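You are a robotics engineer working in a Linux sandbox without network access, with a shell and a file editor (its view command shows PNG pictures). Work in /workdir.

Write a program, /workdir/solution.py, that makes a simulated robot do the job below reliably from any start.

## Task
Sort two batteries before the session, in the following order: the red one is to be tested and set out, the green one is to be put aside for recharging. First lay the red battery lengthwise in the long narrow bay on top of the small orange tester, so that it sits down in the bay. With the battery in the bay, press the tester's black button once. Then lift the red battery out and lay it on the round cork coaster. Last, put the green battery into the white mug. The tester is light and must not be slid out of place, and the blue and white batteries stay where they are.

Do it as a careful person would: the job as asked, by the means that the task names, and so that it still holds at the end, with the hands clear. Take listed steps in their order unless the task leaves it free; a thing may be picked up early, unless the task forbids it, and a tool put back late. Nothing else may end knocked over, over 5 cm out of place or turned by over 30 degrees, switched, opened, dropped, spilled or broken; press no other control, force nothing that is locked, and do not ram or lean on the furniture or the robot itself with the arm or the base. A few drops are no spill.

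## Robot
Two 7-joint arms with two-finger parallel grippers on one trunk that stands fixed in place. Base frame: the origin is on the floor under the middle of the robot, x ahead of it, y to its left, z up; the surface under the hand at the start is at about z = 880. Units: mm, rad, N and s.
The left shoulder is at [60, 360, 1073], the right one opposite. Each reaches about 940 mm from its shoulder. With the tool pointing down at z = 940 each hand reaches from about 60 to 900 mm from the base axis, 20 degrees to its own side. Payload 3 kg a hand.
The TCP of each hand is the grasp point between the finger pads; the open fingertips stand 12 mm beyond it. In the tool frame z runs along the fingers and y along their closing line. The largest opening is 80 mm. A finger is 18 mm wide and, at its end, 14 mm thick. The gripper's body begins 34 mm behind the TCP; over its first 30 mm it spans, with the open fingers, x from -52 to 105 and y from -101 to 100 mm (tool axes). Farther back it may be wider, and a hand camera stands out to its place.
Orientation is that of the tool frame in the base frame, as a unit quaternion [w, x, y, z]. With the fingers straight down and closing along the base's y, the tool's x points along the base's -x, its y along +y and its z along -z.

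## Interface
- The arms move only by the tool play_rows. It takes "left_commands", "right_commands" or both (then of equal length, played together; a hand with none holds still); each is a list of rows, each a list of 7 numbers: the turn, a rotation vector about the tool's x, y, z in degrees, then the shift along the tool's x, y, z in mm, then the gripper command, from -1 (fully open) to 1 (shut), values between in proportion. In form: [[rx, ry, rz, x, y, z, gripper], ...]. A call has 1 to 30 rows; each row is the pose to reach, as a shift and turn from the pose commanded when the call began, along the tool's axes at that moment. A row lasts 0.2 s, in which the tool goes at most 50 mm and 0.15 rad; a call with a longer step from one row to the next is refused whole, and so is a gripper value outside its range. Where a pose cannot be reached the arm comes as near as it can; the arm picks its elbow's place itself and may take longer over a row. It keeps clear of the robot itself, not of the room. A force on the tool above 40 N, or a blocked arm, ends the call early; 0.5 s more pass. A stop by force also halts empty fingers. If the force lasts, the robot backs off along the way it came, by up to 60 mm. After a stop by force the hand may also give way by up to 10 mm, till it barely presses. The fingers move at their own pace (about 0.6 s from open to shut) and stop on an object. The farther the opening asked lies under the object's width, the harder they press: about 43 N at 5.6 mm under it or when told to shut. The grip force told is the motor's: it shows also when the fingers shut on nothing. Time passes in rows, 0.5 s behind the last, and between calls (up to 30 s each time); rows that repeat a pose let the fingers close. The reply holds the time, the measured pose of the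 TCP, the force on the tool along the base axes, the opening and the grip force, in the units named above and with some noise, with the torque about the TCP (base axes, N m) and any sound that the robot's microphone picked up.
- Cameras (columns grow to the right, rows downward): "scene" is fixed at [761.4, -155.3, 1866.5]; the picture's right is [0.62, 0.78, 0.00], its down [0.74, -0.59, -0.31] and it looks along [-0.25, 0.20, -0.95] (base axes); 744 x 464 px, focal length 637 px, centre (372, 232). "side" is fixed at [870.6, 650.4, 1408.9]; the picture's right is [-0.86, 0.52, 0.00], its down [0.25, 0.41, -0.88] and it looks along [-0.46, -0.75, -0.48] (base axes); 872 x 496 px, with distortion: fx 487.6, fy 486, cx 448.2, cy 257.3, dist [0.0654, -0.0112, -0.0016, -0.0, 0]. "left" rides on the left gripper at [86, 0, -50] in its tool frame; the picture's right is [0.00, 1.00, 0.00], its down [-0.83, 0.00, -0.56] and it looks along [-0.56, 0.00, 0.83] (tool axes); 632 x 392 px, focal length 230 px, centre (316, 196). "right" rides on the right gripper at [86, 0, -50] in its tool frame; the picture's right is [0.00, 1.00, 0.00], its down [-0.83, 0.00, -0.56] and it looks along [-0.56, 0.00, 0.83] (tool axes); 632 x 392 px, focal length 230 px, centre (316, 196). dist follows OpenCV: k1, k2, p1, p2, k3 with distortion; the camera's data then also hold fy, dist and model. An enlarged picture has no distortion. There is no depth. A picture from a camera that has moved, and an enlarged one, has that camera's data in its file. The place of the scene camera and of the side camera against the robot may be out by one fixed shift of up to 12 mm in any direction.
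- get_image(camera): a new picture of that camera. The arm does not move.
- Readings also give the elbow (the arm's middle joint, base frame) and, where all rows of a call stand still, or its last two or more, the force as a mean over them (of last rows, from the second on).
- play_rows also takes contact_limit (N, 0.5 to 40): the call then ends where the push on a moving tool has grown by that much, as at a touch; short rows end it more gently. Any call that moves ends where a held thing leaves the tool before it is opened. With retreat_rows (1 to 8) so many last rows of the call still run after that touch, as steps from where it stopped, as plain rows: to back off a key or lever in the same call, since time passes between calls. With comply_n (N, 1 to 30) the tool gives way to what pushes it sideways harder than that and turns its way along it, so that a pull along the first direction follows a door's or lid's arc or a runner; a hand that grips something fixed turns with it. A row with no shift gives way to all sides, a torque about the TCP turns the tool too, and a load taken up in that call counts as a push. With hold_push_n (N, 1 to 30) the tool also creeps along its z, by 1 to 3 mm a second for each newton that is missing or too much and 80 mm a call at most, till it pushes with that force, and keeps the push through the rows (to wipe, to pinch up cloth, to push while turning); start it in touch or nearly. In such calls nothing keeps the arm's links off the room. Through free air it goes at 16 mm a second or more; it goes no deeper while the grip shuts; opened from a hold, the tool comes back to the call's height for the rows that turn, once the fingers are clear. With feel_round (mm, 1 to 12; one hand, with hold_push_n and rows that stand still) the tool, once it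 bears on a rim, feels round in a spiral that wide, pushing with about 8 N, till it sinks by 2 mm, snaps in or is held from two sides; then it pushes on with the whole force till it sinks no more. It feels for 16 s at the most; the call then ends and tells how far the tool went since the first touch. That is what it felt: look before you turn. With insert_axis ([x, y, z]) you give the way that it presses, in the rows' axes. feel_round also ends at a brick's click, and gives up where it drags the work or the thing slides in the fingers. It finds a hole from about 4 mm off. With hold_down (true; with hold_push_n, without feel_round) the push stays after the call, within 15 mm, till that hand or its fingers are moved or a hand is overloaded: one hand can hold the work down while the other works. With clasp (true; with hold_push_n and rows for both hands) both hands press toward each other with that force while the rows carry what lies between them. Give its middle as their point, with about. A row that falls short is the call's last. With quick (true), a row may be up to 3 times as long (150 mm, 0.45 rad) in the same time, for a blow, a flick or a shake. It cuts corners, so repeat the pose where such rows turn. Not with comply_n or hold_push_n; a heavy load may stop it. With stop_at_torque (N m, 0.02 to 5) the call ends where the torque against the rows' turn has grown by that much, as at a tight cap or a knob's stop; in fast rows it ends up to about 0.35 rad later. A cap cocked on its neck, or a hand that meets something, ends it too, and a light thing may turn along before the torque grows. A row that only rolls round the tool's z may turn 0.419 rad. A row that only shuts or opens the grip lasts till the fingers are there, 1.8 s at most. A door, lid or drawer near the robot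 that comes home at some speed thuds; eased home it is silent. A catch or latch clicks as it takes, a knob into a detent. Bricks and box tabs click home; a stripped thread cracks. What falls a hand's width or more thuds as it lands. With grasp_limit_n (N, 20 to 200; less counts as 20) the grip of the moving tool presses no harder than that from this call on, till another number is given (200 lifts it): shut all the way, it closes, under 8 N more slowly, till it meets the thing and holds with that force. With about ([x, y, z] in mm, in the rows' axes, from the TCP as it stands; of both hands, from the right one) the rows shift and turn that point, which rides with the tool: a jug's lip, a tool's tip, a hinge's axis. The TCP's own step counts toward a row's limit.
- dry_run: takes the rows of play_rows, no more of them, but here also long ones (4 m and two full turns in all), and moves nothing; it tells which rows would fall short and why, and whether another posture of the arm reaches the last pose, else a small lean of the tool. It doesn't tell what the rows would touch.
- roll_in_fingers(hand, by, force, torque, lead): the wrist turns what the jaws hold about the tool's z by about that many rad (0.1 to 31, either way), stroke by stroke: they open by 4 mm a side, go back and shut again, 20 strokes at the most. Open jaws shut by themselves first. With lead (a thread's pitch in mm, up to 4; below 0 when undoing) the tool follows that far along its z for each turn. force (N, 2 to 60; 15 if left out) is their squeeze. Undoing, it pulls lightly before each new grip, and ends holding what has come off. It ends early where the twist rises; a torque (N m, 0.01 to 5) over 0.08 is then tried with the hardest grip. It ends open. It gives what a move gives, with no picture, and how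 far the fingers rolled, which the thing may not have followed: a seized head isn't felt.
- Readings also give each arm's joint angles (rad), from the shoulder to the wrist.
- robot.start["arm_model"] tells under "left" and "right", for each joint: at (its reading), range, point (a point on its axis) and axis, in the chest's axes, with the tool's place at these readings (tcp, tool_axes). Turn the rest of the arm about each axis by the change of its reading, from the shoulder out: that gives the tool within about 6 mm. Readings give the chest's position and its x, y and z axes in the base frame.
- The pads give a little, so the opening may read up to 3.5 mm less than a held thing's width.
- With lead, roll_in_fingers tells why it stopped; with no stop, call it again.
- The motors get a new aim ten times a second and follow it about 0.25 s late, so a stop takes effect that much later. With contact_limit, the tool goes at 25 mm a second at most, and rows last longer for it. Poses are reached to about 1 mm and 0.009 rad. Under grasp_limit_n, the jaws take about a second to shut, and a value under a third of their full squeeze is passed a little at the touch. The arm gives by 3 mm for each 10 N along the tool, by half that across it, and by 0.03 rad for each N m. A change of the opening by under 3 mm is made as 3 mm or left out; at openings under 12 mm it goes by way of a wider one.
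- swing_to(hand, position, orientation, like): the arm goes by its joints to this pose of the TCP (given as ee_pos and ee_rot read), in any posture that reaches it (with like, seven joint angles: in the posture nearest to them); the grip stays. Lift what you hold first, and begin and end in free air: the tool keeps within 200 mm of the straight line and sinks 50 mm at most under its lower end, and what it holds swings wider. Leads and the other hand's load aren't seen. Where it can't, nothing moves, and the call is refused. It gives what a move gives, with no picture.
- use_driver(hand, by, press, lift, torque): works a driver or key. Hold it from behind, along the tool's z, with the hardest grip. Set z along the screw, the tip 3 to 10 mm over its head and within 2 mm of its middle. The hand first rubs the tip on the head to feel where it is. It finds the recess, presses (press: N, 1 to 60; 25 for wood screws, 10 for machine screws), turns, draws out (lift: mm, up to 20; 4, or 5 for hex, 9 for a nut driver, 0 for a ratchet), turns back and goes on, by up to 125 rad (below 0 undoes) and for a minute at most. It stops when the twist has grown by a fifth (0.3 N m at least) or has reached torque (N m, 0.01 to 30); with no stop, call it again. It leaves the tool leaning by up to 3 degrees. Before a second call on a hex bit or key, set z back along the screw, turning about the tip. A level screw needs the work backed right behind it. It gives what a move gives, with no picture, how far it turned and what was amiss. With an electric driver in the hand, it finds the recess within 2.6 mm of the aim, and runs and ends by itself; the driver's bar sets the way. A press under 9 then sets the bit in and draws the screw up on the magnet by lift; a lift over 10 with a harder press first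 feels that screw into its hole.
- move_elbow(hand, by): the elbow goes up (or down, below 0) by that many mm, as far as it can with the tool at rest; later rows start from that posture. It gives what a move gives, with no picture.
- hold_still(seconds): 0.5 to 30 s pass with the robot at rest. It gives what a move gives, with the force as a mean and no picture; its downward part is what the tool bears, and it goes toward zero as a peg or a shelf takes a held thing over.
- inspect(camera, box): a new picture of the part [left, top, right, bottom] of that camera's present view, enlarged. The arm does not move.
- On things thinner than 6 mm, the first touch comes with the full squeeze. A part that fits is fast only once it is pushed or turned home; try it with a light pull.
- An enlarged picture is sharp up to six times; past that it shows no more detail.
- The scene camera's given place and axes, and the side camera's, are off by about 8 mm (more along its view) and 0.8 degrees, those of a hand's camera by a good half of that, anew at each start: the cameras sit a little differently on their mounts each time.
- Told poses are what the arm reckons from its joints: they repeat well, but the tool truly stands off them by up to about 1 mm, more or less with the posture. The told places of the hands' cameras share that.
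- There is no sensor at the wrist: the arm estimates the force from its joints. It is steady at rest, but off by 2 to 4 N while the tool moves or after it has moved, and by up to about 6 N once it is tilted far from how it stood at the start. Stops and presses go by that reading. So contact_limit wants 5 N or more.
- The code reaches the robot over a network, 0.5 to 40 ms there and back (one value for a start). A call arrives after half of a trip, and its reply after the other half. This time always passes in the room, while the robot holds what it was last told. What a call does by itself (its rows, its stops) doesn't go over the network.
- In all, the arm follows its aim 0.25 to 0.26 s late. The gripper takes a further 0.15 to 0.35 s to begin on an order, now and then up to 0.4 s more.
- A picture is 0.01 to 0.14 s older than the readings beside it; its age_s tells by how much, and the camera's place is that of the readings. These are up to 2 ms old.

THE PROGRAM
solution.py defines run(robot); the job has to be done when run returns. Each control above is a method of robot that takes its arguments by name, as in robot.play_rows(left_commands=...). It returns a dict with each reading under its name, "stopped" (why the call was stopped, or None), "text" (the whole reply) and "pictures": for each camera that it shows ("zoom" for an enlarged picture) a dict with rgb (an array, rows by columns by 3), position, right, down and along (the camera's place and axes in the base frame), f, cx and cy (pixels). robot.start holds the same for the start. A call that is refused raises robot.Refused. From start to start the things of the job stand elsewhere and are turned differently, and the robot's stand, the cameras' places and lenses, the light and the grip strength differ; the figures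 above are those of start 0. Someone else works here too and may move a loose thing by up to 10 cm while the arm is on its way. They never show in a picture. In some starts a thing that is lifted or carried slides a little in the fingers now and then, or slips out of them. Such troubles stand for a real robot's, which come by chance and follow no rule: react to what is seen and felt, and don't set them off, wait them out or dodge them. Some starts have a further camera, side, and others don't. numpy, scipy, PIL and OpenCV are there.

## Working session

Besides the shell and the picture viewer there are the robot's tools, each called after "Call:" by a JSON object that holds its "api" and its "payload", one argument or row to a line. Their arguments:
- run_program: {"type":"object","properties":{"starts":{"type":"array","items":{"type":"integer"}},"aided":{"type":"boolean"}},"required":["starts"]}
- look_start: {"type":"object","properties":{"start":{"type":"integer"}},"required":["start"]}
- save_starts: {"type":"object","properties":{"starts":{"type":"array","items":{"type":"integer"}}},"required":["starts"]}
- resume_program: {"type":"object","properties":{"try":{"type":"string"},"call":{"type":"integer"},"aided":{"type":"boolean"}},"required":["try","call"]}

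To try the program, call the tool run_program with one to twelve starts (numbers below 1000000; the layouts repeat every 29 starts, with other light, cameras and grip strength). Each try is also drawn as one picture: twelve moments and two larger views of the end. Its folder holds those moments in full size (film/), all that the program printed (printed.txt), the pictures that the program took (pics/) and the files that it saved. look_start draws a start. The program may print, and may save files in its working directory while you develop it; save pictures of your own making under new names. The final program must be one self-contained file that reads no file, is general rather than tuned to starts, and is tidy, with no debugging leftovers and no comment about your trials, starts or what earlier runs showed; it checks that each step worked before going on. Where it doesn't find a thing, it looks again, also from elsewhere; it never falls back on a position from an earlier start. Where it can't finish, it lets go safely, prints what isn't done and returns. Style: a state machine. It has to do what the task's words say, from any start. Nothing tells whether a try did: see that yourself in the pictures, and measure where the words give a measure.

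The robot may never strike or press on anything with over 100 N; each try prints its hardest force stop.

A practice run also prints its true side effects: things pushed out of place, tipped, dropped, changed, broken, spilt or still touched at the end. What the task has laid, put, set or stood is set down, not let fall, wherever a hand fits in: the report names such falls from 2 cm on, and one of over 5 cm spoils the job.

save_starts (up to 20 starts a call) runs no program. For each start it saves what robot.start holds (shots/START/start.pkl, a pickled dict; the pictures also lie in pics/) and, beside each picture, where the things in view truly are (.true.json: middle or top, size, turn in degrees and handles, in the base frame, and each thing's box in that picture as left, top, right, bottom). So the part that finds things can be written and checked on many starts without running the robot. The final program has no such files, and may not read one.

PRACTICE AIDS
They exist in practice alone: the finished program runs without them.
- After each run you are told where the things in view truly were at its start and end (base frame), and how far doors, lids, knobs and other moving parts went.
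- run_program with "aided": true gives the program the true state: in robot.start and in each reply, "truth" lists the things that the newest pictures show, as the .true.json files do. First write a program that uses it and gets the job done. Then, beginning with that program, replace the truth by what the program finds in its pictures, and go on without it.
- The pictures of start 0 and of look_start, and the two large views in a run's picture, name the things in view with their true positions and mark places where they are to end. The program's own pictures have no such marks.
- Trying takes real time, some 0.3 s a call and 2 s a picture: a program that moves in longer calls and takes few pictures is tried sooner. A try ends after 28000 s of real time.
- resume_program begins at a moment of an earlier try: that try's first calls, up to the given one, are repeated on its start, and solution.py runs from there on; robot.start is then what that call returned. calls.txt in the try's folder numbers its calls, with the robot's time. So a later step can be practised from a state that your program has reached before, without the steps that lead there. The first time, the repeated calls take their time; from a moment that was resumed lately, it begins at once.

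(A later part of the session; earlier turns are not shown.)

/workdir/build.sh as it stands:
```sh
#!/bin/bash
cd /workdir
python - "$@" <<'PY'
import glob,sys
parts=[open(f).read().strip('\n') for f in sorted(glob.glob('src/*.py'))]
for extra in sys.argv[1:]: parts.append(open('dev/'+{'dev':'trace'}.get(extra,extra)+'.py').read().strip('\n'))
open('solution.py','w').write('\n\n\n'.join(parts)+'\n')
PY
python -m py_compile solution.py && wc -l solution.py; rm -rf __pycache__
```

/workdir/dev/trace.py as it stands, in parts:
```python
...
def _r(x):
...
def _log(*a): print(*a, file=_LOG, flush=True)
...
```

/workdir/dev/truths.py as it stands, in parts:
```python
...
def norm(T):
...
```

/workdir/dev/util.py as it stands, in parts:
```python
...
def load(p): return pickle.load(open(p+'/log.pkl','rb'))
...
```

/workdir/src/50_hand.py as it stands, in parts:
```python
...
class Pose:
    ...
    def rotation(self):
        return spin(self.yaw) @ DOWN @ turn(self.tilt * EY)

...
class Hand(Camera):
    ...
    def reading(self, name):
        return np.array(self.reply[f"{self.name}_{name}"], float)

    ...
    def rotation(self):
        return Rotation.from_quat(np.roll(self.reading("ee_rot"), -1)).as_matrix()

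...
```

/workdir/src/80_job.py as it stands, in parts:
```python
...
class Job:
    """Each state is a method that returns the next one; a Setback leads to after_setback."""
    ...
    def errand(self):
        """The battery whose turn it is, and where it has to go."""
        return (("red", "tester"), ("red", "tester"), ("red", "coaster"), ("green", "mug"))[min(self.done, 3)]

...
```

```bash
cd /workdir; python dev/st.py 019 | cut -c1-220; grep -h "^== " runs/019_start36/trace.txt | awk '{printf "%s %s | ",$2,$3}'; echo; grep -h "^== " runs/019_start35/trace.txt | awk '{printf "%s %s | ",$2,$3}'; echo; awk '/INJECT/{p++} p==1' runs/019_start36/trace.txt | grep -v "  fit\|  go \|shift " | cut -c1-200 | head -40
```

```text
019_start32 mq 0.9 0.79 | minq t0.99 m0.79 c0.92 g1.04 r0.73 | none {} | td 0.2 -0.64 -0.26 | mv mug+24 mug+21 mug+24 mug+22 | aside 0
     load -2.0/9.7 -1.8/9.4 -1.5/9.1 -1.6/9.2 0.8/14.2 0.8/14.3 2.3/6.9 1.6/7.2 
     !! INJECT [659.6, 84.1, 960.3] 
     !! SETBACK seat the red battery slipped from the fingers 
     !! INJECT [654.0, 72.4, 960.8] 
     !! SETBACK seat the red battery slipped from the fingers
019_start33 mq 0.86 0.83 | minq t0.97 m0.83 c0.95 g0.91 r0.92 | none {'red': 1, 'mug': 2} | td -0.36 0.54 -0.39 | mv mug+16 mug+17 mug+17 mug+15 | aside 0
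     load 1.5/9.7 1.2/9.7 0.2/15.2 0.2/16.6 -1.5/10.5 -0.5/9.9 2.2/7.6 1.3/8.2 
     !! INJECT [551.3, 298.1, 920.6] 
     !! SETBACK take the red battery slipped from the fingers 
     !! INJECT [762.0, 161.1, 918.7] 
     !! SETBACK lay_on_coaster the red battery slipped from the fingers
019_start34 mq 0.75 0.86 | minq t0.97 m0.74 c0.95 g1.10 r0.82 | none {'green': 1} | td -0.26 0.2 0.12 -0.33 | mv | aside 0
     load 0.7/11.8 0.1/12.0 0.4/16.9 0.2/17.0 1.1/8.3 0.2/8.8 
     !! INJECT [708.8, 79.2, 935.7] 
     !! SETBACK take the red battery slipped from the fingers 
     !! INJECT [630.6, -6.0, 940.9] 
     !! SETBACK take the red battery slipped from the fingers
019_start35 mq 0.89 0.85 | minq t0.97 m0.81 c0.97 g1.10 r1.04 | none {'mug': 1, 'coaster': 1} | td -0.25 -0.39 -0.48 | mv mug+20 mug+18 mug+18 mug+29 mug+29 mug+18 mug+29 mug+29 mug+29 mug+18 mug+30 mug+30 mug+30 mug+19 
     load 0.4/10.8 0.3/11.0 0.3/11.0 -0.1/15.6 -0.4/15.8 1.5/7.8 1.8/7.6 
     !! INJECT [710.1, 72.3, 916.7] 
     !! SETBACK take the red battery slipped from the fingers 
     !! INJECT [708.8, 82.5, 960.1] 
     !! SETBACK seat the red battery slipped from the fingers
019_start36 mq 0.91 0.81 | minq t0.96 m0.65 c0.98 g0.79 r0.86 | none {'green': 1, 'mug': 2} | td 0.06 0.73 0.38 | mv mug+58 mug+60 green+130 green+55 | aside 0
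     load -0.1/10.0 -0.5/10.2 0.6/14.0 0.5/14.2 0.6/8.5 0.7/7.3 0.5/7.7 
     !! INJECT [747.0, -304.3, 1025.7] 
     !! SETBACK put_into_mug the green battery slipped from the fingers 
     !! SETBACK take there is no room or reach for the hand 
     !! INJECT [707.1, -321.6, 929.9] 
     !! SETBACK take the green battery slipped from the fingers
019_start37 mq 0.84 0.78 | minq t0.98 m0.88 c0.97 g1.10 r1.04 | none {} | td -0.02 0.56 -0.34 | mv | aside 0
     load -0.2/10.0 0.4/10.1 0.2/10.1 -2.2/15.0 -2.5/15.2 1.8/8.3 1.6/8.4 
     !! INJECT [768.3, 179.6, 961.4] 
     !! SETBACK seat the red battery slipped from the fingers 
     !! INJECT [768.7, 179.7, 936.0] 
     !! SETBACK take the red battery slipped from the fingers
survey t=0.0 | take t=21.7 | check_grip t=50.2 | seat t=50.2 | check_seat t=71.2 | press t=74.6 | take t=88.4 | check_grip t=113.9 | lay_on_coaster t=113.9 | check_coaster t=130.4 | take t=133.4 | check_grip t=163.6 | put_into_mug t=163.6 | check_mug t=171.7 | take t=173.4 | make_room t=175.6 | take t=206.2 | look_again t=230.3 | take t=234.2 | check_grip t=255.3 | put_into_mug t=255.3 | check_mug t=272.2 | put_mug_back t=275.8 | check_mug t=300.1 | finish t=303.1 | 
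survey t=0.0 | take t=22.4 | look_again t=56.5 | take t=60.6 | check_grip t=97.9 | seat t=97.9 | look_again t=104.5 | take t=107.7 | check_grip t=142.3 | seat t=142.3 | check_seat t=159.5 | press t=164.0 | take t=194.7 | check_grip t=226.3 | lay_on_coaster t=226.3 | check_coaster t=247.5 | take t=250.6 | check_grip t=271.6 | put_into_mug t=271.6 | check_mug t=288.6 | finish t=293.7 | 
!! INJECT [747.0, -304.3, 1025.7]
!! SETBACK put_into_mug the green battery slipped from the fingers
== check_mug t=171.7 cpu=15
   sight  right mug[764.0, -298.1, 975.0] yaw0.0 p0.0 q0.79 h[128] -> mug[764.1, -298.3, 975.0] yaw0.0 p0.0 q0.92 h[128] 
== take t=173.4 cpu=15
   seated  green[584.5, -362.3, 887.0] yaw109.2 p-0.6 q1.10 -> False 
   sight  right green[584.5, -362.3, 887.0] yaw109.2 p-0.6 q1.10 -> None 
   sight  right green[706.0, -322.0, 887.0] yaw112.5 p0.0 q0.79 -> green[707.1, -319.5, 887.0] yaw106.3 p0.0 q0.79 
   sight  scene mug[764.1, -298.3, 975.0] yaw0.0 p0.0 q0.92 h[128] -> mug[753.3, -305.2, 975.0] yaw0.0 p0.0 q0.65 h90 
   sight  side mug[764.1, -298.3, 975.0] yaw0.0 p0.0 q0.92 h[128] -> mug[766.5, -306.4, 975.0] yaw0.0 p0.0 q0.89 h90 
   sight  right mug[764.1, -298.3, 975.0] yaw0.0 p0.0 q0.92 h[128] -> mug[764.0, -298.1, 975.0] yaw0.0 p0.0 q0.78 h[128] 
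   taking  green[707.1, -319.5, 887.0] yaw106.3 p0.0 q0.79 mug[764.0, -298.1, 975.0] yaw0.0 p0.0 q0.78 h[128] -> None 
!! SETBACK take there is no room or reach for the hand
== make_room t=175.6 cpu=19
   sight  right mug[764.0, -298.1, 975.0] yaw0.0 p0.0 q0.78 h[128] -> mug[764.0, -298.0, 975.0] yaw0.0 p0.0 q0.81 h[128] 
   taking  green[707.1, -319.5, 887.0] yaw106.3 p0.0 q0.79 mug[811.7, -270.5, 975.0] yaw0.0 p0.0 q0.81 h[128] -> plan(right [706.6, -322.1, 897.0] yaw78 t-0.30 side o44.0 touch=False c7.7) 
   is_bare  spot[846.4, -250.4, 880.0] yaw0.0 p0.0 q0.00 -> False 
   taking  green[707.1, -319.5, 887.0] yaw106.3 p0.0 q0.79 mug[791.5, -250.3, 975.0] yaw0.0 p0.0 q0.81 h[128] -> plan(right [707.2, -322.1, 897.0] yaw92 t-0.30 side o38.0 touch=False c6.2) 
   is_bare  spot[811.6, -215.6, 880.0] yaw0.0 p0.0 q0.00 -> True 
   pinching  -> plan(right [790.9, -271.1, 969.0] yaw135 t0.00  o24.0 touch=False c0.2) 
   open_to right 24.0 -> None @[775.1, -179.5, 1067.0] yaw135 t0.30 F[0.5, -2.3, -1.1] w23.9  
   sight  right mug[764.0, -298.0, 975.0] yaw0.0 p0.0 q0.81 h[128] -> mug[764.0, -298.4, 975.0] yaw0.0 p0.0 q0.91 h90 
   pinching  -> plan(right [790.8, -271.6, 969.0] yaw135 t0.00  o24.0 touch=False c-2.0) 
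   open_to right 0 -> None @[790.5, -271.3, 969.4] yaw135 t0.00 F[-0.5, -2.2, 1.3] w5.5  
   open_to right 25.5 -> None @[818.3, -223.5, 970.5] yaw135 t-0.00 F[-1.8, -1.4, -1.0] w25.3  
   sight  right mug[791.5, -250.8, 975.0] yaw0.0 p0.0 q0.91 h[128] -> mug[793.7, -248.6, 975.0] yaw0.0 p0.0 q0.82 h[128, 132] 
== take t=206.2 cpu=20
   seated  green[707.1, -319.5, 887.0] yaw106.3 p0.0 q0.79 -> False 
   sight  right green[707.1, -319.5, 887.0] yaw106.3 p0.0 q0.79 -> green[707.0, -319.6, 887.0] yaw106.4 p0.0 q1.10 
   sight  scene mug[793.7, -248.6, 975.0] yaw0.0 p0.0 q0.82 h[128] -> mug[783.2, -254.6, 975.0] yaw0.0 p0.0 q0.80 h90 
   sight  side mug[793.7, -248.6, 975.0] yaw0.0 p0.0 q0.82 h[128] -> mug[796.1, -255.8, 975.0] yaw0.0 p0.0 q0.93 h90 
   sight  right mug[793.7, -248.6, 975.0] yaw0.0 p0.0 q0.82 h[128] -> mug[793.7, -248.3, 975.0] yaw0.0 p0.0 q0.79 h[128] 
   taking  green[707.0, -319.6, 887.0] yaw106.4 p0.0 q1.10 mug[793.7, -248.3, 975.0] yaw0.0 p0.0 q0.79 h[128] -> plan(right [707.1, -322.2, 897.0] yaw92 t-0.30 side o38.0 touch=False c6.1) 
   open_to right 38.0 -> None @[753.9, -209.0, 1092.0] yaw135 t0.31 F[-0.6, -1.4, -0.5] w38.4  
   sight  scene mug[793.7, -248.3, 975.0] yaw0.0 p0.0 q0.79 h[128] -> mug[783.1, -254.5, 975.0] yaw0.0 p0.0 q0.92 h90 
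   sight  side mug[793.7, -248.3, 975.0] yaw0.0 p0.0 q0.79 h[128] -> mug[796.0, -255.8, 975.0] yaw0.0 p0.0 q0.98 h90 
   sight  right green[707.0, -319.6, 887.0] yaw106.4 p0.0 q1.10 -> green[707.2, -319.4, 887.0] yaw106.2 p-0.5 q1.10 
   taking  green[707.2, -319.4, 887.0] yaw106.2 p-0.5 q1.10 mug[793.7, -248.3, 975.0] yaw0.0 p0.0 q0.79 h[128] -> plan(right [707.3, -322.1, 897.0] yaw92 t-0.30 side o38.0 touch=False c2.6) 
   open_to right 0 -> None @[707.3, -321.7, 896.7] yaw92 t-0.30 F[-0.6, -2.0, 1.3] w13.2  
```

View /workdir/runs/019_start36/film.png

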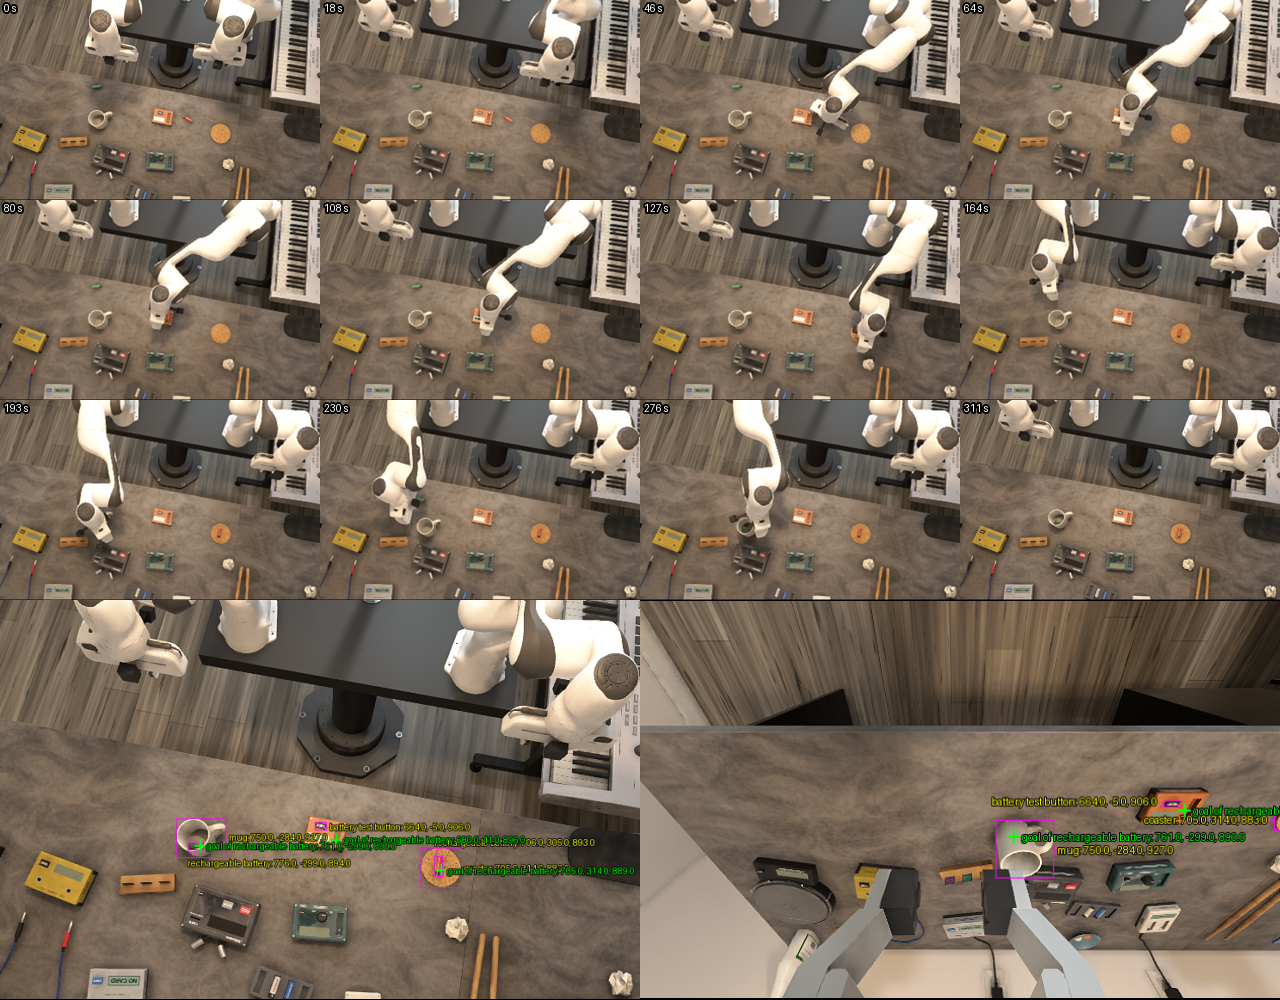

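```bash
cd /workdir && cat > dev/inject2.py <<'EOF'
class _Slip:
    def __init__(s, robot):
        s._r = robot; s.job = None; s.rng = np.random.default_rng(int(robot.start["pictures"]["scene"]["rgb"].sum())); s.left = {"tester": 1, "coaster": 1, "mug": 1}
    def __getattr__(s, n): return getattr(s._r, n)
    def play_rows(s, **k):
        h = s.job.holder; key = h and f"{h.name}_commands"
        if h and key in k and s.left[s.job.errand[1]]:
            rows = k[key]; goal = s.job.errand[1]; P = h.position + np.array(rows)[:, 3:6] @ h.rotation.T
            aim = s.job.things["tester" if goal != "mug" else "mug"].centre
            d = np.linalg.norm((P - aim)[:, :2], axis=1); R = s.rng.uniform(25, 70)
            hit = np.nonzero(d < R if goal != "coaster" else d > R + 10)[0]
            if len(hit) and np.linalg.norm((P[-1] - P[0])[:2]) > 20:
                s.left[goal] = 0; cut = hit[0]; g = 1 - (float(h.reading("width")) + 8) / 40
                s._r.play_rows(**{key: rows[:cut + 1]})
                rep = s._r.play_rows(**{key: [[0] * 6 + [g]] * 4})
                print("INJECT", h.load.kind, h.grip, "at", rep[h.name + "_ee_pos"]); _log("!! INJECT", rep[h.name + "_ee_pos"])
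                return s._r.play_rows(**{key: [[0] * 6 + [1]] * 4})
        return s._r.play_rows(**k)
def run(robot):
    try:
        p = _Slip(robot); p.job = Job(p); p.job.run()
    except Exception: _log(traceback.format_exc()); raise
    finally: _log("cpu", time.process_time()); pickle.dump(_V, open("views.pkl", "wb"))
EOF
./build.sh dev inject2
```

```text
1521 solution.py
```

Call:
{"api": "run_program", "payload": {
  "starts": [38,39,40,41,42,44]
}}

```text
start 38: the program ran to its end; ended at 471 s after 109 calls; force stops 0; side effects: cell red was dropped, not set down; rechargeable battery was let fall 6 cm into its place; picture: runs/020_start38/film.png
truly, at the start (base frame, mm): rechargeable battery middle [707.0, 166.0, 887.0], turned -23.0 degrees; battery tester's bay top [630.0, -2.0, 896.0], turned -90.0 degrees; battery test button middle [614.0, -48.0, 906.0], slid to -0.0 (shut 0.0, open 2.0); coaster middle [685.0, 281.0, 883.0], turned -175.0 degrees; rechargeable battery middle [624.0, -402.0, 887.0], turned -22.0 degrees; mug middle [591.0, -254.0, 927.0], turned 2.0 degrees; crumpled lyric sheet middle [799.0, 320.0, 902.0], turned 0.0 degrees; battery tester middle [630.0, -32.0, 892.0], turned -90.0 degrees
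truly, at the end (base frame, mm): rechargeable battery middle [644.0, 31.0, 887.0], turned -77.0 degrees; battery tester's bay top [630.0, -2.0, 896.0], turned -90.0 degrees; battery test button middle [614.0, -48.0, 906.0], slid to -0.0 (shut 0.0, open 2.0); coaster middle [685.0, 281.0, 883.0], turned -175.0 degrees; rechargeable battery middle [624.0, -402.0, 887.0], turned -22.0 degrees; mug middle [591.0, -254.0, 927.0], turned 2.0 degrees
truly, parts that move: battery test button slides from 0 (shut) to 2 (open) mm: -0 at the start, -0 to -0 on the way, -0 at the end; recorder power switch slides from 0 (shut) to 12 (open) mm: 0 at the start, 0 to 0 on the way, 0 at the end; recorder's grey button slides from 0 (shut) to 2 (open) mm: -0 at the start, -0 to -0 on the way, -0 at the end; recorder's red button slides from 0 (shut) to 2 (open) mm: -0 at the start, -0 to -0 on the way, -0 at the end; metronome switch slides from 0 (shut) to 12 (open) mm: 0 at the start, 0 to 0 on the way, 0 at the end; tempo knob turns from 0 (shut) to 270 (open) degrees: -0 at the start, -0 to -0 on the way, -0 at the end
INJECT red end at [644.2, 31.0, 959.3]
seat: the red battery slipped from the fingers
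take: there is no room or reach for the hand
make_room: there is no better place for the mug
take: there is no room or reach for the hand
make_room: there is no better place for the mug
take: there is no room or reach for the hand
make_room: there is no better place for the mug
take: there is no room or reach for the hand
make_room: there is no better place for the mug
take: there is no room or reach for the hand
make_room: there is no better place for the mug
take: there is no room or reach for the hand
make_room: there is no better place for the mug
take: there is no room or reach for the hand
make_room: there is no better place for the mug
take: there is no room or reach for the hand
make_room: there is no better place for the mug
Not done: lay the red battery in the tester's bay; press the tester's button; lay the red battery on the coaster; put the green battery into the mug

start 39: the program ran to its end; ended at 328 s after 209 calls; force stops 0; side effects: none; picture: runs/020_start39/film.png
truly, at the start (base frame, mm): rechargeable battery middle [774.0, 111.0, 887.0], turned 40.0 degrees; battery tester's bay top [680.0, 32.0, 896.0], turned -90.0 degrees; battery test button middle [664.0, -14.0, 906.0], slid to -0.0 (shut 0.0, open 2.0); coaster middle [783.0, 265.0, 883.0], turned -101.0 degrees; rechargeable battery middle [734.0, -318.0, 887.0], turned 71.0 degrees; mug middle [781.0, -139.0, 927.0], turned 4.0 degrees
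truly, at the end (base frame, mm): rechargeable battery middle [783.0, 266.0, 893.0], turned -75.0 degrees; battery tester's bay top [680.0, 32.0, 896.0], turned -90.0 degrees; battery test button middle [664.0, -14.0, 906.0], slid to -0.0 (shut 0.0, open 2.0); coaster middle [783.0, 265.0, 883.0], turned -101.0 degrees; rechargeable battery middle [765.0, -135.0, 894.0], turned 165.0 degrees; mug middle [781.0, -138.0, 927.0], turned 4.0 degrees
truly, parts that move: battery test button slides from 0 (shut) to 2 (open) mm: -0 at the start, -0 to 2 on the way, -0 at the end; tempo knob turns from 0 (shut) to 270 (open) degrees: -0 at the start, -0 to -0 on the way, -0 at the end; metronome switch slides from 0 (shut) to 12 (open) mm: 0 at the start, 0 to 0 on the way, 0 at the end; recorder's red button slides from 0 (shut) to 2 (open) mm: -0 at the start, -0 to -0 on the way, -0 at the end; recorder's grey button slides from 0 (shut) to 2 (open) mm: -0 at the start, -0 to -0 on the way, -0 at the end; recorder power switch slides from 0 (shut) to 12 (open) mm: 0 at the start, 0 to 0 on the way, 0 at the end
INJECT red end at [680.4, 31.6, 961.2]
seat: the red battery slipped from the fingers
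INJECT red end at [695.3, 68.1, 957.3]
lay_on_coaster: the red battery slipped from the fingers
INJECT green side at [756.7, -174.5, 1025.5]
put_into_mug: the green battery slipped from the fingers
All done.

start 40: the program ran to its end; ended at 298 s after 225 calls; force stops 0; side effects: none; picture: runs/020_start40/film.png
truly, at the start (base frame, mm): rechargeable battery middle [710.0, -8.0, 887.0], turned 170.0 degrees; battery tester's bay top [630.0, -16.0, 896.0], turned -90.0 degrees; battery test button middle [614.0, -62.0, 906.0], slid to -0.0 (shut 0.0, open 2.0); coaster middle [626.0, 179.0, 883.0], turned 75.0 degrees; rechargeable battery middle [533.0, -77.0, 887.0], turned -29.0 degrees; mug middle [710.0, -238.0, 927.0], turned -75.0 degrees; crumpled lyric sheet middle [799.0, 320.0, 902.0], turned 0.0 degrees; battery tester middle [630.0, -46.0, 892.0], turned -90.0 degrees; recorder power switch middle [840.0, -306.0, 923.0], slid to 0.0 (shut 0.0, open 12.0); tempo knob middle [838.0, -7.0, 917.0], turned to -0.0 degrees (shut 0.0, open 270.0); recorder's grey button middle [853.0, -237.0, 920.0], slid to -0.0 (shut 0.0, open 2.0); recorder's red button middle [858.0, -192.0, 920.0], slid to -0.0 (shut 0.0, open 2.0); metronome middle [850.0, -10.0, 895.0], turned -83.0 degrees
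truly, at the end (base frame, mm): rechargeable battery middle [791.0, -67.0, 887.0], turned 142.0 degrees; battery tester's bay top [629.0, -16.0, 896.0], turned -90.0 degrees; battery test button middle [614.0, -62.0, 906.0], slid to -0.0 (shut 0.0, open 2.0); coaster middle [626.0, 179.0, 883.0], turned 75.0 degrees; rechargeable battery middle [533.0, -77.0, 887.0], turned -29.0 degrees; mug middle [710.0, -238.0, 927.0], turned -75.0 degrees
truly, parts that move: battery test button slides from 0 (shut) to 2 (open) mm: -0 at the start, -0 to -0 on the way, -0 at the end; recorder power switch slides from 0 (shut) to 12 (open) mm: 0 at the start, 0 to 0 on the way, 0 at the end; tempo knob turns from 0 (shut) to 270 (open) degrees: -0 at the start, -0 to -0 on the way, 0 at the end; recorder's grey button slides from 0 (shut) to 2 (open) mm: -0 at the start, -0 to -0 on the way, -0 at the end; recorder's red button slides from 0 (shut) to 2 (open) mm: -0 at the start, -0 to -0 on the way, -0 at the end; metronome switch slides from 0 (shut) to 12 (open) mm: 0 at the start, 0 to 0 on the way, 0 at the end
INJECT red end at [679.9, -11.3, 960.0]
seat: the red battery slipped from the fingers
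take: the fingers do not get down beside the battery
take: the fingers do not get down beside the battery
take: the fingers do not get down beside the battery
look_again: row 14 steps farther than a row can; nothing moved
look_again: the right arm falls short
take: the fingers do not get down beside the battery
take: the fingers do not get down beside the battery
take: the fingers do not get down beside the battery
take: the fingers do not get down beside the battery
Not done: lay the red battery in the tester's bay; press the tester's button; lay the red battery on the coaster; put the green battery into the mug

start 41: the program ran to its end; ended at 238 s after 159 calls; force stops 0; side effects: none; picture: runs/020_start41/film.png
truly, at the start (base frame, mm): rechargeable battery middle [772.0, -7.0, 887.0], turned -18.0 degrees; battery tester's bay top [630.0, -52.0, 896.0], turned -90.0 degrees; battery test button middle [614.0, -98.0, 906.0], slid to -0.0 (shut 0.0, open 2.0); coaster middle [596.0, 80.0, 883.0], turned 36.0 degrees; rechargeable battery middle [581.0, -245.0, 887.0], turned 45.0 degrees; mug middle [625.0, -520.0, 927.0], turned 169.0 degrees; battery tester middle [630.0, -82.0, 892.0], turned -90.0 degrees; recorder power switch middle [840.0, -356.0, 923.0], slid to 0.0 (shut 0.0, open 12.0); memory card middle [829.0, -456.0, 902.0], turned -76.0 degrees
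truly, at the end (base frame, mm): rechargeable battery middle [596.0, 82.0, 893.0], turned -75.0 degrees; battery tester's bay top [630.0, -51.0, 896.0], turned -90.0 degrees; battery test button middle [614.0, -97.0, 906.0], slid to -0.0 (shut 0.0, open 2.0); coaster middle [595.0, 83.0, 883.0], turned 36.0 degrees; rechargeable battery middle [642.0, -533.0, 894.0], turned -125.0 degrees; mug middle [625.0, -520.0, 927.0], turned 170.0 degrees; elbow mat middle [538.0, 658.0, 883.0], turned 0.0 degrees
truly, parts that move: battery test button slides from 0 (shut) to 2 (open) mm: -0 at the start, -0 to 2 on the way, -0 at the end; recorder power switch slides from 0 (shut) to 12 (open) mm: 0 at the start, 0 to 0 on the way, 0 at the end; recorder's red button slides from 0 (shut) to 2 (open) mm: -0 at the start, -0 to -0 on the way, -0 at the end; recorder's grey button slides from 0 (shut) to 2 (open) mm: -0 at the start, -0 to -0 on the way, -0 at the end; metronome switch slides from 0 (shut) to 12 (open) mm: 0 at the start, 0 to 0 on the way, 0 at the end; tempo knob turns from 0 (shut) to 270 (open) degrees: -0 at the start, -0 to -0 on the way, -0 at the end; lead test button slides from 0 (shut) to 2 (open) mm: -0 at the start, -0 to -0 on the way, -0 at the end
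INJECT red end at [656.1, -44.7, 960.9]
seat: the red battery slipped from the fingers
INJECT red end at [625.8, -31.2, 957.5]
lay_on_coaster: the red battery slipped from the fingers
INJECT green side at [639.9, -502.6, 1026.1]
put_into_mug: the green battery slipped from the fingers
All done.

start 42: the program ran to its end; ended at 239 s after 161 calls; force stops 0; side effects: none; picture: runs/020_start42/film.png
truly, at the start (base frame, mm): rechargeable battery middle [662.0, 295.0, 887.0], turned 76.0 degrees; battery tester's bay top [630.0, -1.0, 896.0], turned -90.0 degrees; battery test button middle [614.0, -47.0, 906.0], slid to -0.0 (shut 0.0, open 2.0); coaster middle [526.0, 305.0, 883.0], turned -10.0 degrees; rechargeable battery middle [530.0, -225.0, 887.0], turned -33.0 degrees; mug middle [695.0, -312.0, 927.0], turned 133.0 degrees
truly, at the end (base frame, mm): rechargeable battery middle [526.0, 307.0, 893.0], turned -105.0 degrees; battery tester's bay top [630.0, -1.0, 896.0], turned -90.0 degrees; battery test button middle [614.0, -47.0, 906.0], slid to -0.0 (shut 0.0, open 2.0); coaster middle [526.0, 305.0, 883.0], turned -10.0 degrees; rechargeable battery middle [712.0, -326.0, 894.0], turned 158.0 degrees; mug middle [695.0, -312.0, 927.0], turned 134.0 degrees
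truly, parts that move: battery test button slides from 0 (shut) to 2 (open) mm: -0 at the start, -0 to 2 on the way, -0 at the end; recorder power switch slides from 0 (shut) to 12 (open) mm: 0 at the start, 0 to 0 on the way, 0 at the end; recorder's grey button slides from 0 (shut) to 2 (open) mm: -0 at the start, -0 to -0 on the way, -0 at the end; recorder's red button slides from 0 (shut) to 2 (open) mm: -0 at the start, -0 to -0 on the way, -0 at the end; metronome switch slides from 0 (shut) to 12 (open) mm: 0 at the start, 0 to 0 on the way, 0 at the end; tempo knob turns from 0 (shut) to 270 (open) degrees: -0 at the start, -0 to -0 on the way, -0 at the end; c eight piano key turns from 0 (shut) to 3 (open) degrees: -0 at the start, -0 to -0 on the way, -0 at the end; b seven piano key turns from 0 (shut) to 3 (open) degrees: -0 at the start, -0 to -0 on the way, -0 at the end
INJECT red end at [631.3, 13.2, 960.4]
seat: the red battery slipped from the fingers
INJECT red end at [619.8, 27.4, 957.2]
lay_on_coaster: the red battery slipped from the fingers
INJECT green side at [691.7, -315.5, 1024.8]
put_into_mug: the green battery slipped from the fingers
All done.

start 44: the program ran to its end; ended at 297 s after 212 calls; force stops 0; side effects: none; picture: runs/020_start44/film.png
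truly, at the start (base frame, mm): rechargeable battery middle [614.0, 202.0, 887.0], turned -8.0 degrees; battery tester's bay top [630.0, -58.0, 896.0], turned -90.0 degrees; battery test button middle [614.0, -104.0, 906.0], slid to -0.0 (shut 0.0, open 2.0); coaster middle [709.0, 113.0, 883.0], turned 120.0 degrees; rechargeable battery middle [508.0, -246.0, 887.0], turned 86.0 degrees; mug middle [637.0, -387.0, 927.0], turned 83.0 degrees; battery tester middle [630.0, -88.0, 892.0], turned -90.0 degrees; crumpled lyric sheet middle [799.0, 320.0, 902.0], turned 0.0 degrees; recorder power switch middle [840.0, -306.0, 923.0], slid to 0.0 (shut 0.0, open 12.0); tempo knob middle [838.0, -7.0, 917.0], turned to -0.0 degrees (shut 0.0, open 270.0)
truly, at the end (base frame, mm): rechargeable battery middle [717.0, 117.0, 893.0], turned -150.0 degrees; battery tester's bay top [630.0, -58.0, 896.0], turned -90.0 degrees; battery test button middle [614.0, -104.0, 906.0], slid to -0.0 (shut 0.0, open 2.0); coaster middle [709.0, 113.0, 883.0], turned 120.0 degrees; rechargeable battery middle [640.0, -410.0, 894.0], turned -120.0 degrees; mug middle [637.0, -387.0, 927.0], turned 83.0 degrees
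truly, parts that move: battery test button slides from 0 (shut) to 2 (open) mm: -0 at the start, -0 to 2 on the way, -0 at the end; recorder power switch slides from 0 (shut) to 12 (open) mm: 0 at the start, 0 to 0 on the way, 0 at the end; tempo knob turns from 0 (shut) to 270 (open) degrees: -0 at the start, -0 to -0 on the way, -0 at the end; recorder's grey button slides from 0 (shut) to 2 (open) mm: -0 at the start, -0 to -0 on the way, -0 at the end; recorder's red button slides from 0 (shut) to 2 (open) mm: -0 at the start, -0 to -0 on the way, -0 at the end; metronome switch slides from 0 (shut) to 12 (open) mm: 0 at the start, 0 to 0 on the way, 0 at the end
INJECT red end at [629.4, -55.6, 961.1]
seat: the red battery slipped from the fingers
INJECT red end at [649.0, -15.1, 960.6]
lay_on_coaster: the red battery slipped from the fingers
INJECT green side at [606.6, -370.4, 1024.9]
put_into_mug: the green battery slipped from the fingers
All done.
```

```bash
cd /workdir; awk '/INJECT/{p++} p==1' runs/020_start40/trace.txt | grep -v "  fit\|seated\|sight  s\|mug\[.*-> mug\|tester\[.*-> tester" | sed 's/q[0-9.]* tester.*-> plan/-> plan/; s/stopped in row.*/STOP/' | cut -c1-170 | head -100; grep -n "fit.*red" runs/020_start38/trace.txt | tail -2;  grep -n "fit.*red" runs/020_start40/trace.txt | tail -8
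```

```text
!! INJECT [679.9, -11.3, 960.0]
!! SETBACK seat the red battery slipped from the fingers
   shift right [0.0, 0.0, 38.0] 6 -> False @[679.4, -11.3, 998.4] yaw27 t-0.01 F[-0.2, 1.0, -1.2] w0.0  
== look_again t=57.2 cpu=8
   go right [672.9, 29.0, 1073.2] yaw135 t0.30 -> None @[673.4, 28.7, 1073.4] yaw135 t0.30 F[0.4, 1.7, -0.9] w0.0  
   sight  right red[709.6, -8.0, 887.1] yaw-99.6 p-0.0 q1.10 -> None 
   sight  right red[798.0, -60.0, 887.1] yaw52.5 p0.0 q0.99 -> red[797.0, -59.0, 887.1] yaw50.8 p-0.0 q1.04 
   sight  right mug[704.2, -220.8, 975.1] yaw0.0 p0.0 q0.93 h[284] -> None 
   sight  left mug[704.2, -220.8, 975.1] yaw0.0 p0.0 q0.93 h[284] -> None 
   go right [643.1, -170.7, 1141.2] yaw135 t0.30 -> None @[644.3, -170.7, 1141.2] yaw135 t0.30 F[-0.8, 1.7, -0.4] w0.0  
== take t=68.2 cpu=10
   sight  right red[797.0, -59.0, 887.1] yaw50.8 p-0.0 q1.04 -> red[797.2, -58.7, 887.1] yaw51.1 p-0.2 q1.04 
   go right [665.5, -180.9, 1091.2] yaw135 t0.30 -> None @[665.8, -181.0, 1091.6] yaw135 t0.30 F[-1.0, 2.4, -0.9] w0.0  
   taking  red[797.2, -58.7, 887.1] yaw51.1 p-0.2 -> plan(right [794.8, -56.8, 897.1] yaw141 t0.30 end o66 touch=False c3.0) 
   open_to right 66 -> None @[665.8, -181.0, 1091.5] yaw135 t0.30 F[-0.9, 2.5, -0.9] w66.1  
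   go right [794.8, -56.8, 1021.7] yaw141 t0.30 -> None @[794.5, -56.2, 1021.5] yaw141 t0.30 F[-0.6, 1.1, -0.2] w66.1  
   shift right [-0.0, -0.0, -86.36] 4.0 -> False @[795.2, -56.6, 935.0] yaw141 t0.30 F[0.0, 1.8, 0.7] w66.1  
   sight  right red[797.2, -58.7, 887.1] yaw51.1 p-0.2 q1.04 -> red[790.9, -66.1, 887.1] yaw-128.9 p0.0 q0.85 
   taking  red[790.9, -66.1, 887.1] yaw-128.9 p0.0 -> plan(right [788.6, -64.2, 897.1] yaw-219 t0.30 end o66 touch=False c2.1) 
   go right [788.6, -64.2, 935.1] yaw141 t0.30 -> None @[788.3, -64.5, 935.4] yaw141 t0.30 F[0.4, 2.0, -1.3] w66.1  
   sight  right red[790.9, -66.1, 887.1] yaw-128.9 p0.0 q0.85 -> red[791.0, -66.0, 887.1] yaw-128.9 p0.0 q0.91 
   taking  red[791.0, -66.0, 887.1] yaw-128.9 p0.0 -> plan(right [788.6, -64.0, 897.1] yaw-219 t0.30 end o66 touch=False c2.1) 
   go right [788.6, -64.0, 935.4] yaw-219 t0.30 -> None @[788.2, -63.5, 935.0] yaw141 t0.30 F[-0.4, 1.6, -0.4] w66.1  
   go right [788.6, -64.0, 935.0] yaw-219 t0.30 -> None @[789.0, -64.2, 934.9] yaw141 t0.30 F[-0.9, 1.9, -0.2] w66.1  
   shift right [-0.0, -0.0, -37.76] 4.0 -> True @[789.7, -64.0, 924.2] yaw141 t0.30 F[0.0, 1.0, 1.2] w66.1 STOP
   shift right [-0.0, -0.0, -27.06] 4.0 -> True @[789.4, -63.8, 924.0] yaw141 t0.30 F[-0.2, 1.4, 0.9] w66.1 STOP
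!! SETBACK take the fingers do not get down beside the battery
   shift right [0.0, 0.0, 38.0] 6 -> False @[788.7, -64.4, 961.8] yaw141 t0.30 F[-0.9, 1.1, -2.1] w66.1  
== look_again t=90.0 cpu=12
   go right [788.7, -64.4, 970.4] yaw141 t0.30 -> None @[788.9, -64.5, 970.0] yaw141 t0.30 F[-0.5, 1.6, -0.2] w66.1  
   go right [746.0, -39.7, 1073.2] yaw150 t0.30 -> None @[746.4, -40.2, 1073.4] yaw150 t0.30 F[0.5, 1.6, 0.0] w66.1  
   sight  right red[791.0, -66.0, 887.1] yaw-128.9 p0.0 q0.91 -> red[791.2, -67.1, 887.1] yaw-127.6 p0.0 q1.10 
== take t=93.3 cpu=12
   sight  right red[791.2, -67.1, 887.1] yaw-127.6 p0.0 q1.10 -> red[791.1, -66.9, 887.1] yaw-127.9 p0.0 q1.10 
   go right [656.4, -192.3, 1091.2] yaw150 t0.30 -> None @[656.9, -192.1, 1091.2] yaw150 t0.30 F[0.1, 1.6, -0.8] w66.1  
   taking  red[791.1, -66.9, 887.1] yaw-127.9 p0.0 -> plan(right [789.8, -65.9, 897.3] yaw-38 t-0.15 end o66 touch=False c3.3) 
   go right [789.8, -65.9, 1021.6] yaw-38 t-0.15 -> None @[790.0, -66.4, 1022.6] yaw-38 t-0.15 F[-0.5, 0.5, -1.1] w66.1  
   shift right [-0.0, -0.0, -87.28] 4.0 -> False @[790.5, -66.0, 935.2] yaw-38 t-0.15 F[-0.4, 1.3, 1.4] w66.1  
   sight  right red[791.1, -66.9, 887.1] yaw-127.9 p0.0 q1.10 -> red[796.0, -60.3, 887.1] yaw51.8 p0.1 q1.07 
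   taking  red[796.0, -60.3, 887.1] yaw51.8 p0.1 -> plan(right [794.8, -59.3, 897.3] yaw-38 t-0.15 end o66 touch=False c2.7) 
   go right [794.8, -59.3, 935.3] yaw-38 t-0.15 -> None @[794.4, -59.9, 934.7] yaw-38 t-0.15 F[-0.6, 0.3, -0.5] w66.1  
   sight  right red[796.0, -60.3, 887.1] yaw51.8 p0.1 q1.07 -> red[795.7, -59.9, 887.1] yaw51.6 p0.0 q1.10 
   taking  red[795.7, -59.9, 887.1] yaw51.6 p0.0 -> plan(right [794.5, -59.0, 897.3] yaw-38 t-0.15 end o66 touch=False c2.7) 
   go right [794.5, -59.0, 934.7] yaw-38 t-0.15 -> None @[795.1, -59.2, 935.1] yaw-38 t-0.16 F[-0.3, 0.8, -0.9] w66.1  
   go right [794.5, -59.0, 935.1] yaw-38 t-0.15 -> None @[794.2, -58.3, 934.9] yaw-38 t-0.15 F[-0.2, 1.0, -0.1] w66.1  
   go right [794.5, -59.0, 934.9] yaw-38 t-0.15 -> None @[794.5, -59.5, 934.6] yaw-38 t-0.15 F[-0.8, 1.9, 0.8] w66.1  
   shift right [-0.0, -0.0, -37.28] 4.0 -> True @[794.5, -59.6, 923.1] yaw-38 t-0.15 F[0.2, 0.8, 1.9] w66.1 STOP
   shift right [-0.0, -0.0, -25.78] 4.0 -> True @[794.6, -59.3, 923.1] yaw-38 t-0.15 F[0.0, 1.3, 2.1] w66.1 STOP
!! SETBACK take the fingers do not get down beside the battery
   shift right [0.0, 0.0, 38.0] 6 -> False @[794.1, -59.5, 960.5] yaw-38 t-0.15 F[-0.9, 1.6, -1.0] w66.1  
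== look_again t=123.7 cpu=14
   go right [794.1, -59.5, 970.3] yaw-38 t-0.15 -> None @[794.5, -59.3, 971.1] yaw-38 t-0.15 F[0.0, 1.3, -1.2] w66.1  
   go right [745.4, -46.3, 1073.2] yaw165 t0.30 -> None @[745.7, -46.8, 1073.0] yaw165 t0.30 F[-0.8, 1.4, -0.6] w66.1  
   sight  right red[795.7, -59.9, 887.1] yaw51.6 p0.0 q1.10 -> red[791.0, -67.0, 887.1] yaw-128.0 p-0.0 q1.04 
== take t=136.3 cpu=15
   sight  right red[791.0, -67.0, 887.1] yaw-128.0 p-0.0 q1.04 -> red[790.9, -67.0, 887.1] yaw-128.0 p-0.0 q1.04 
   go right [650.7, -206.0, 1091.2] yaw165 t0.30 -> None @[651.0, -206.3, 1090.4] yaw165 t0.31 F[-0.6, 1.3, -1.0] w66.1  
   taking  red[790.9, -67.0, 887.1] yaw-128.0 p-0.0 -> plan(right [790.9, -67.0, 897.4] yaw-38 t0.00 end o66 touch=False c4.0) 
   go right [790.9, -67.0, 1021.7] yaw-38 t0.00 -> None @[791.0, -66.7, 1022.5] yaw-38 t-0.00 F[-0.6, 1.0, 0.4] w66.1  
   shift right [-0.0, -0.0, -87.07] 4.0 -> False @[791.1, -66.5, 934.8] yaw-38 t-0.00 F[0.2, 0.8, 1.9] w66.1  
   sight  right red[790.9, -67.0, 887.1] yaw-128.0 p-0.0 q1.04 -> red[796.0, -60.4, 887.1] yaw51.8 p0.0 q1.04 
   taking  red[796.0, -60.4, 887.1] yaw51.8 p0.0 -> plan(right [796.0, -60.4, 897.4] yaw-38 t0.00 end o66 touch=False c3.3) 
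   go right [796.0, -60.4, 935.4] yaw-38 t0.00 -> None @[795.9, -60.5, 935.5] yaw-38 t-0.00 F[0.2, 0.2, -0.6] w66.1  
   sight  right red[796.0, -60.4, 887.1] yaw51.8 p0.0 q1.04 -> red[795.7, -60.0, 887.1] yaw51.6 p0.0 q1.10 
   taking  red[795.7, -60.0, 887.1] yaw51.6 p0.0 -> plan(right [795.7, -60.0, 897.4] yaw-38 t0.00 end o66 touch=False c3.3) 
   go right [795.7, -60.0, 935.5] yaw-38 t0.00 -> None @[796.2, -60.1, 936.0] yaw-39 t0.01 F[0.0, 1.1, -0.7] w66.1  
   go right [795.7, -60.0, 936.0] yaw-38 t0.00 -> None @[795.5, -59.2, 936.0] yaw-39 t-0.00 F[0.5, 1.8, -1.0] w66.1  
   go right [795.7, -60.0, 936.0] yaw-38 t0.00 -> None @[795.6, -60.6, 935.3] yaw-39 t-0.00 F[0.3, 1.0, -0.5] w66.1  
   shift right [-0.0, -0.0, -37.87] 4.0 -> True @[796.5, -60.1, 922.2] yaw-39 t-0.00 F[-0.1, 0.6, 1.5] w66.1 STOP
   shift right [-0.0, -0.0, -24.77] 4.0 -> True @[796.2, -60.3, 922.1] yaw-39 t-0.00 F[0.2, 0.5, 1.2] w66.1 STOP
!! SETBACK take the fingers do not get down beside the battery
   shift right [0.0, 0.0, 38.0] 6 -> False @[796.0, -60.3, 959.8] yaw-39 t-0.00 F[-0.4, 1.3, -1.3] w66.1  
== look_again t=168.4 cpu=18
   go right [796.0, -60.3, 970.3] yaw-39 t-0.00 -> None @[796.2, -60.4, 970.2] yaw-39 t-0.00 F[0.2, 1.2, -0.1] w66.1  
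   shift right [0.0, 0.0, 38.0] 6 -> False @[782.5, -58.5, 1001.1] yaw3 t0.06 F[-0.3, 1.2, -0.9] w66.1  
== look_again t=173.9 cpu=18
!! SETBACK look_again the right arm falls short
== look_again t=177.8 cpu=18
   go right [745.4, -46.3, 1073.2] yaw165 t0.30 -> None @[745.1, -45.9, 1073.7] yaw165 t0.30 F[-0.5, 1.5, -0.4] w66.1  
   sight  right red[795.7, -60.0, 887.1] yaw51.6 p0.0 q1.10 -> red[790.9, -66.7, 887.1] yaw-127.8 p-0.0 q0.97 
== take t=186.4 cpu=18
   sight  right red[790.9, -66.7, 887.1] yaw-127.8 p-0.0 q0.97 -> red[790.8, -66.8, 887.1] yaw-127.9 p-0.0 q1.10 
   go right [650.7, -205.6, 1091.2] yaw165 t0.30 -> None @[651.5, -206.1, 1091.1] yaw165 t0.30 F[-0.5, 2.1, -1.0] w66.1  
   taking  red[790.8, -66.8, 887.1] yaw-127.9 p-0.0 -> plan(right [788.4, -65.0, 897.1] yaw-38 t-0.30 end o66 touch=False c4.5) 
   go right [788.4, -65.0, 1021.6] yaw-38 t-0.30 -> None @[789.1, -65.0, 1022.0] yaw-38 t-0.29 F[-1.7, 1.1, -0.6] w66.1  
   shift right [-0.0, -0.0, -86.86] 4.0 -> False @[789.4, -65.3, 935.2] yaw-38 t-0.29 F[-0.4, 2.1, 1.2] w66.1  
   sight  right red[790.8, -66.8, 887.1] yaw-127.9 p-0.0 q1.10 -> red[796.2, -60.3, 887.1] yaw52.4 p0.0 q1.04 
   taking  red[796.2, -60.3, 887.1] yaw52.4 p0.0 -> plan(right [793.8, -58.4, 897.1] yaw-38 t-0.30 end o66 touch=False c3.3) 
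   go right [793.8, -58.4, 935.2] yaw-38 t-0.30 -> None @[793.4, -58.6, 935.0] yaw-38 t-0.30 F[-0.9, 1.7, 0.2] w66.1  
   sight  right red[796.2, -60.3, 887.1] yaw52.4 p0.0 q1.04 -> red[795.8, -60.3, 887.1] yaw49.9 p0.1 q1.10 
   taking  red[795.8, -60.3, 887.1] yaw49.9 p0.1 -> plan(right [793.5, -58.3, 897.1] yaw-40 t-0.30 end o66 touch=False c2.4) 
   go right [793.5, -58.3, 935.0] yaw-40 t-0.30 -> None @[793.5, -58.1, 934.7] yaw-40 t-0.30 F[-0.4, 0.5, 0.7] w66.1  
   shift right [-0.0, -0.0, -37.56] 4.0 -> True @[794.2, -57.5, 924.2] yaw-40 t-0.30 F[1.1, 1.2, 1.1] w66.1 STOP
   shift right [-0.0, -0.0, -27.06] 4.0 -> True @[794.2, -57.5, 924.2] yaw-40 t-0.30 F[1.3, 1.7, 1.5] w66.1 STOP
!! SETBACK take the fingers do not get down beside the battery
   shift right [0.0, 0.0, 38.0] 6 -> False @[793.7, -58.1, 961.3] yaw-40 t-0.30 F[-0.4, 1.1, -1.4] w66.1  
== look_again t=215.1 cpu=20
   go right [793.7, -58.1, 970.3] yaw-40 t-0.30 -> None @[793.6, -57.9, 970.7] yaw-40 t-0.30 F[-0.1, 2.2, -1.4] w66.1  
   go right [745.5, -46.6, 1073.2] yaw165 t0.30 -> None @[744.7, -47.0, 1072.9] yaw165 t0.30 F[0.9, 0.5, -0.8] w66.1  
   sight  right red[795.8, -60.3, 887.1] yaw49.9 p0.1 q1.10 -> red[790.8, -66.8, 887.1] yaw-127.8 p-0.0 q1.04 
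302:      fit 82 red[643.9, 31.4, 888.5] yaw13.2 p-0.0 q1.10
303:      fit 83 red[643.9, 31.4, 888.5] yaw13.2 p-0.0 q1.10
402:      fit 174 red[790.5, -66.8, 886.3] yaw-127.9 p-0.1 q0.85
403:      fit 175 red[790.5, -66.8, 886.3] yaw-127.9 p-0.1 q0.85
413:      fit 176 red[791.2, -67.0, 887.6] yaw-127.4 p0.0 q1.10
414:      fit 177 red[791.2, -67.0, 887.6] yaw-127.4 p0.0 q1.10
424:      fit 182 red[791.2, -67.0, 888.0] yaw-127.6 p-0.0 q1.04
425:      fit 183 red[791.2, -67.0, 888.0] yaw-127.6 p0.0 q1.10
449:      fit 196 red[790.9, -67.0, 886.9] yaw-126.7 p0.0 q0.98
450:      fit 197 red[790.9, -67.0, 886.9] yaw-126.8 p0.0 q0.95
```

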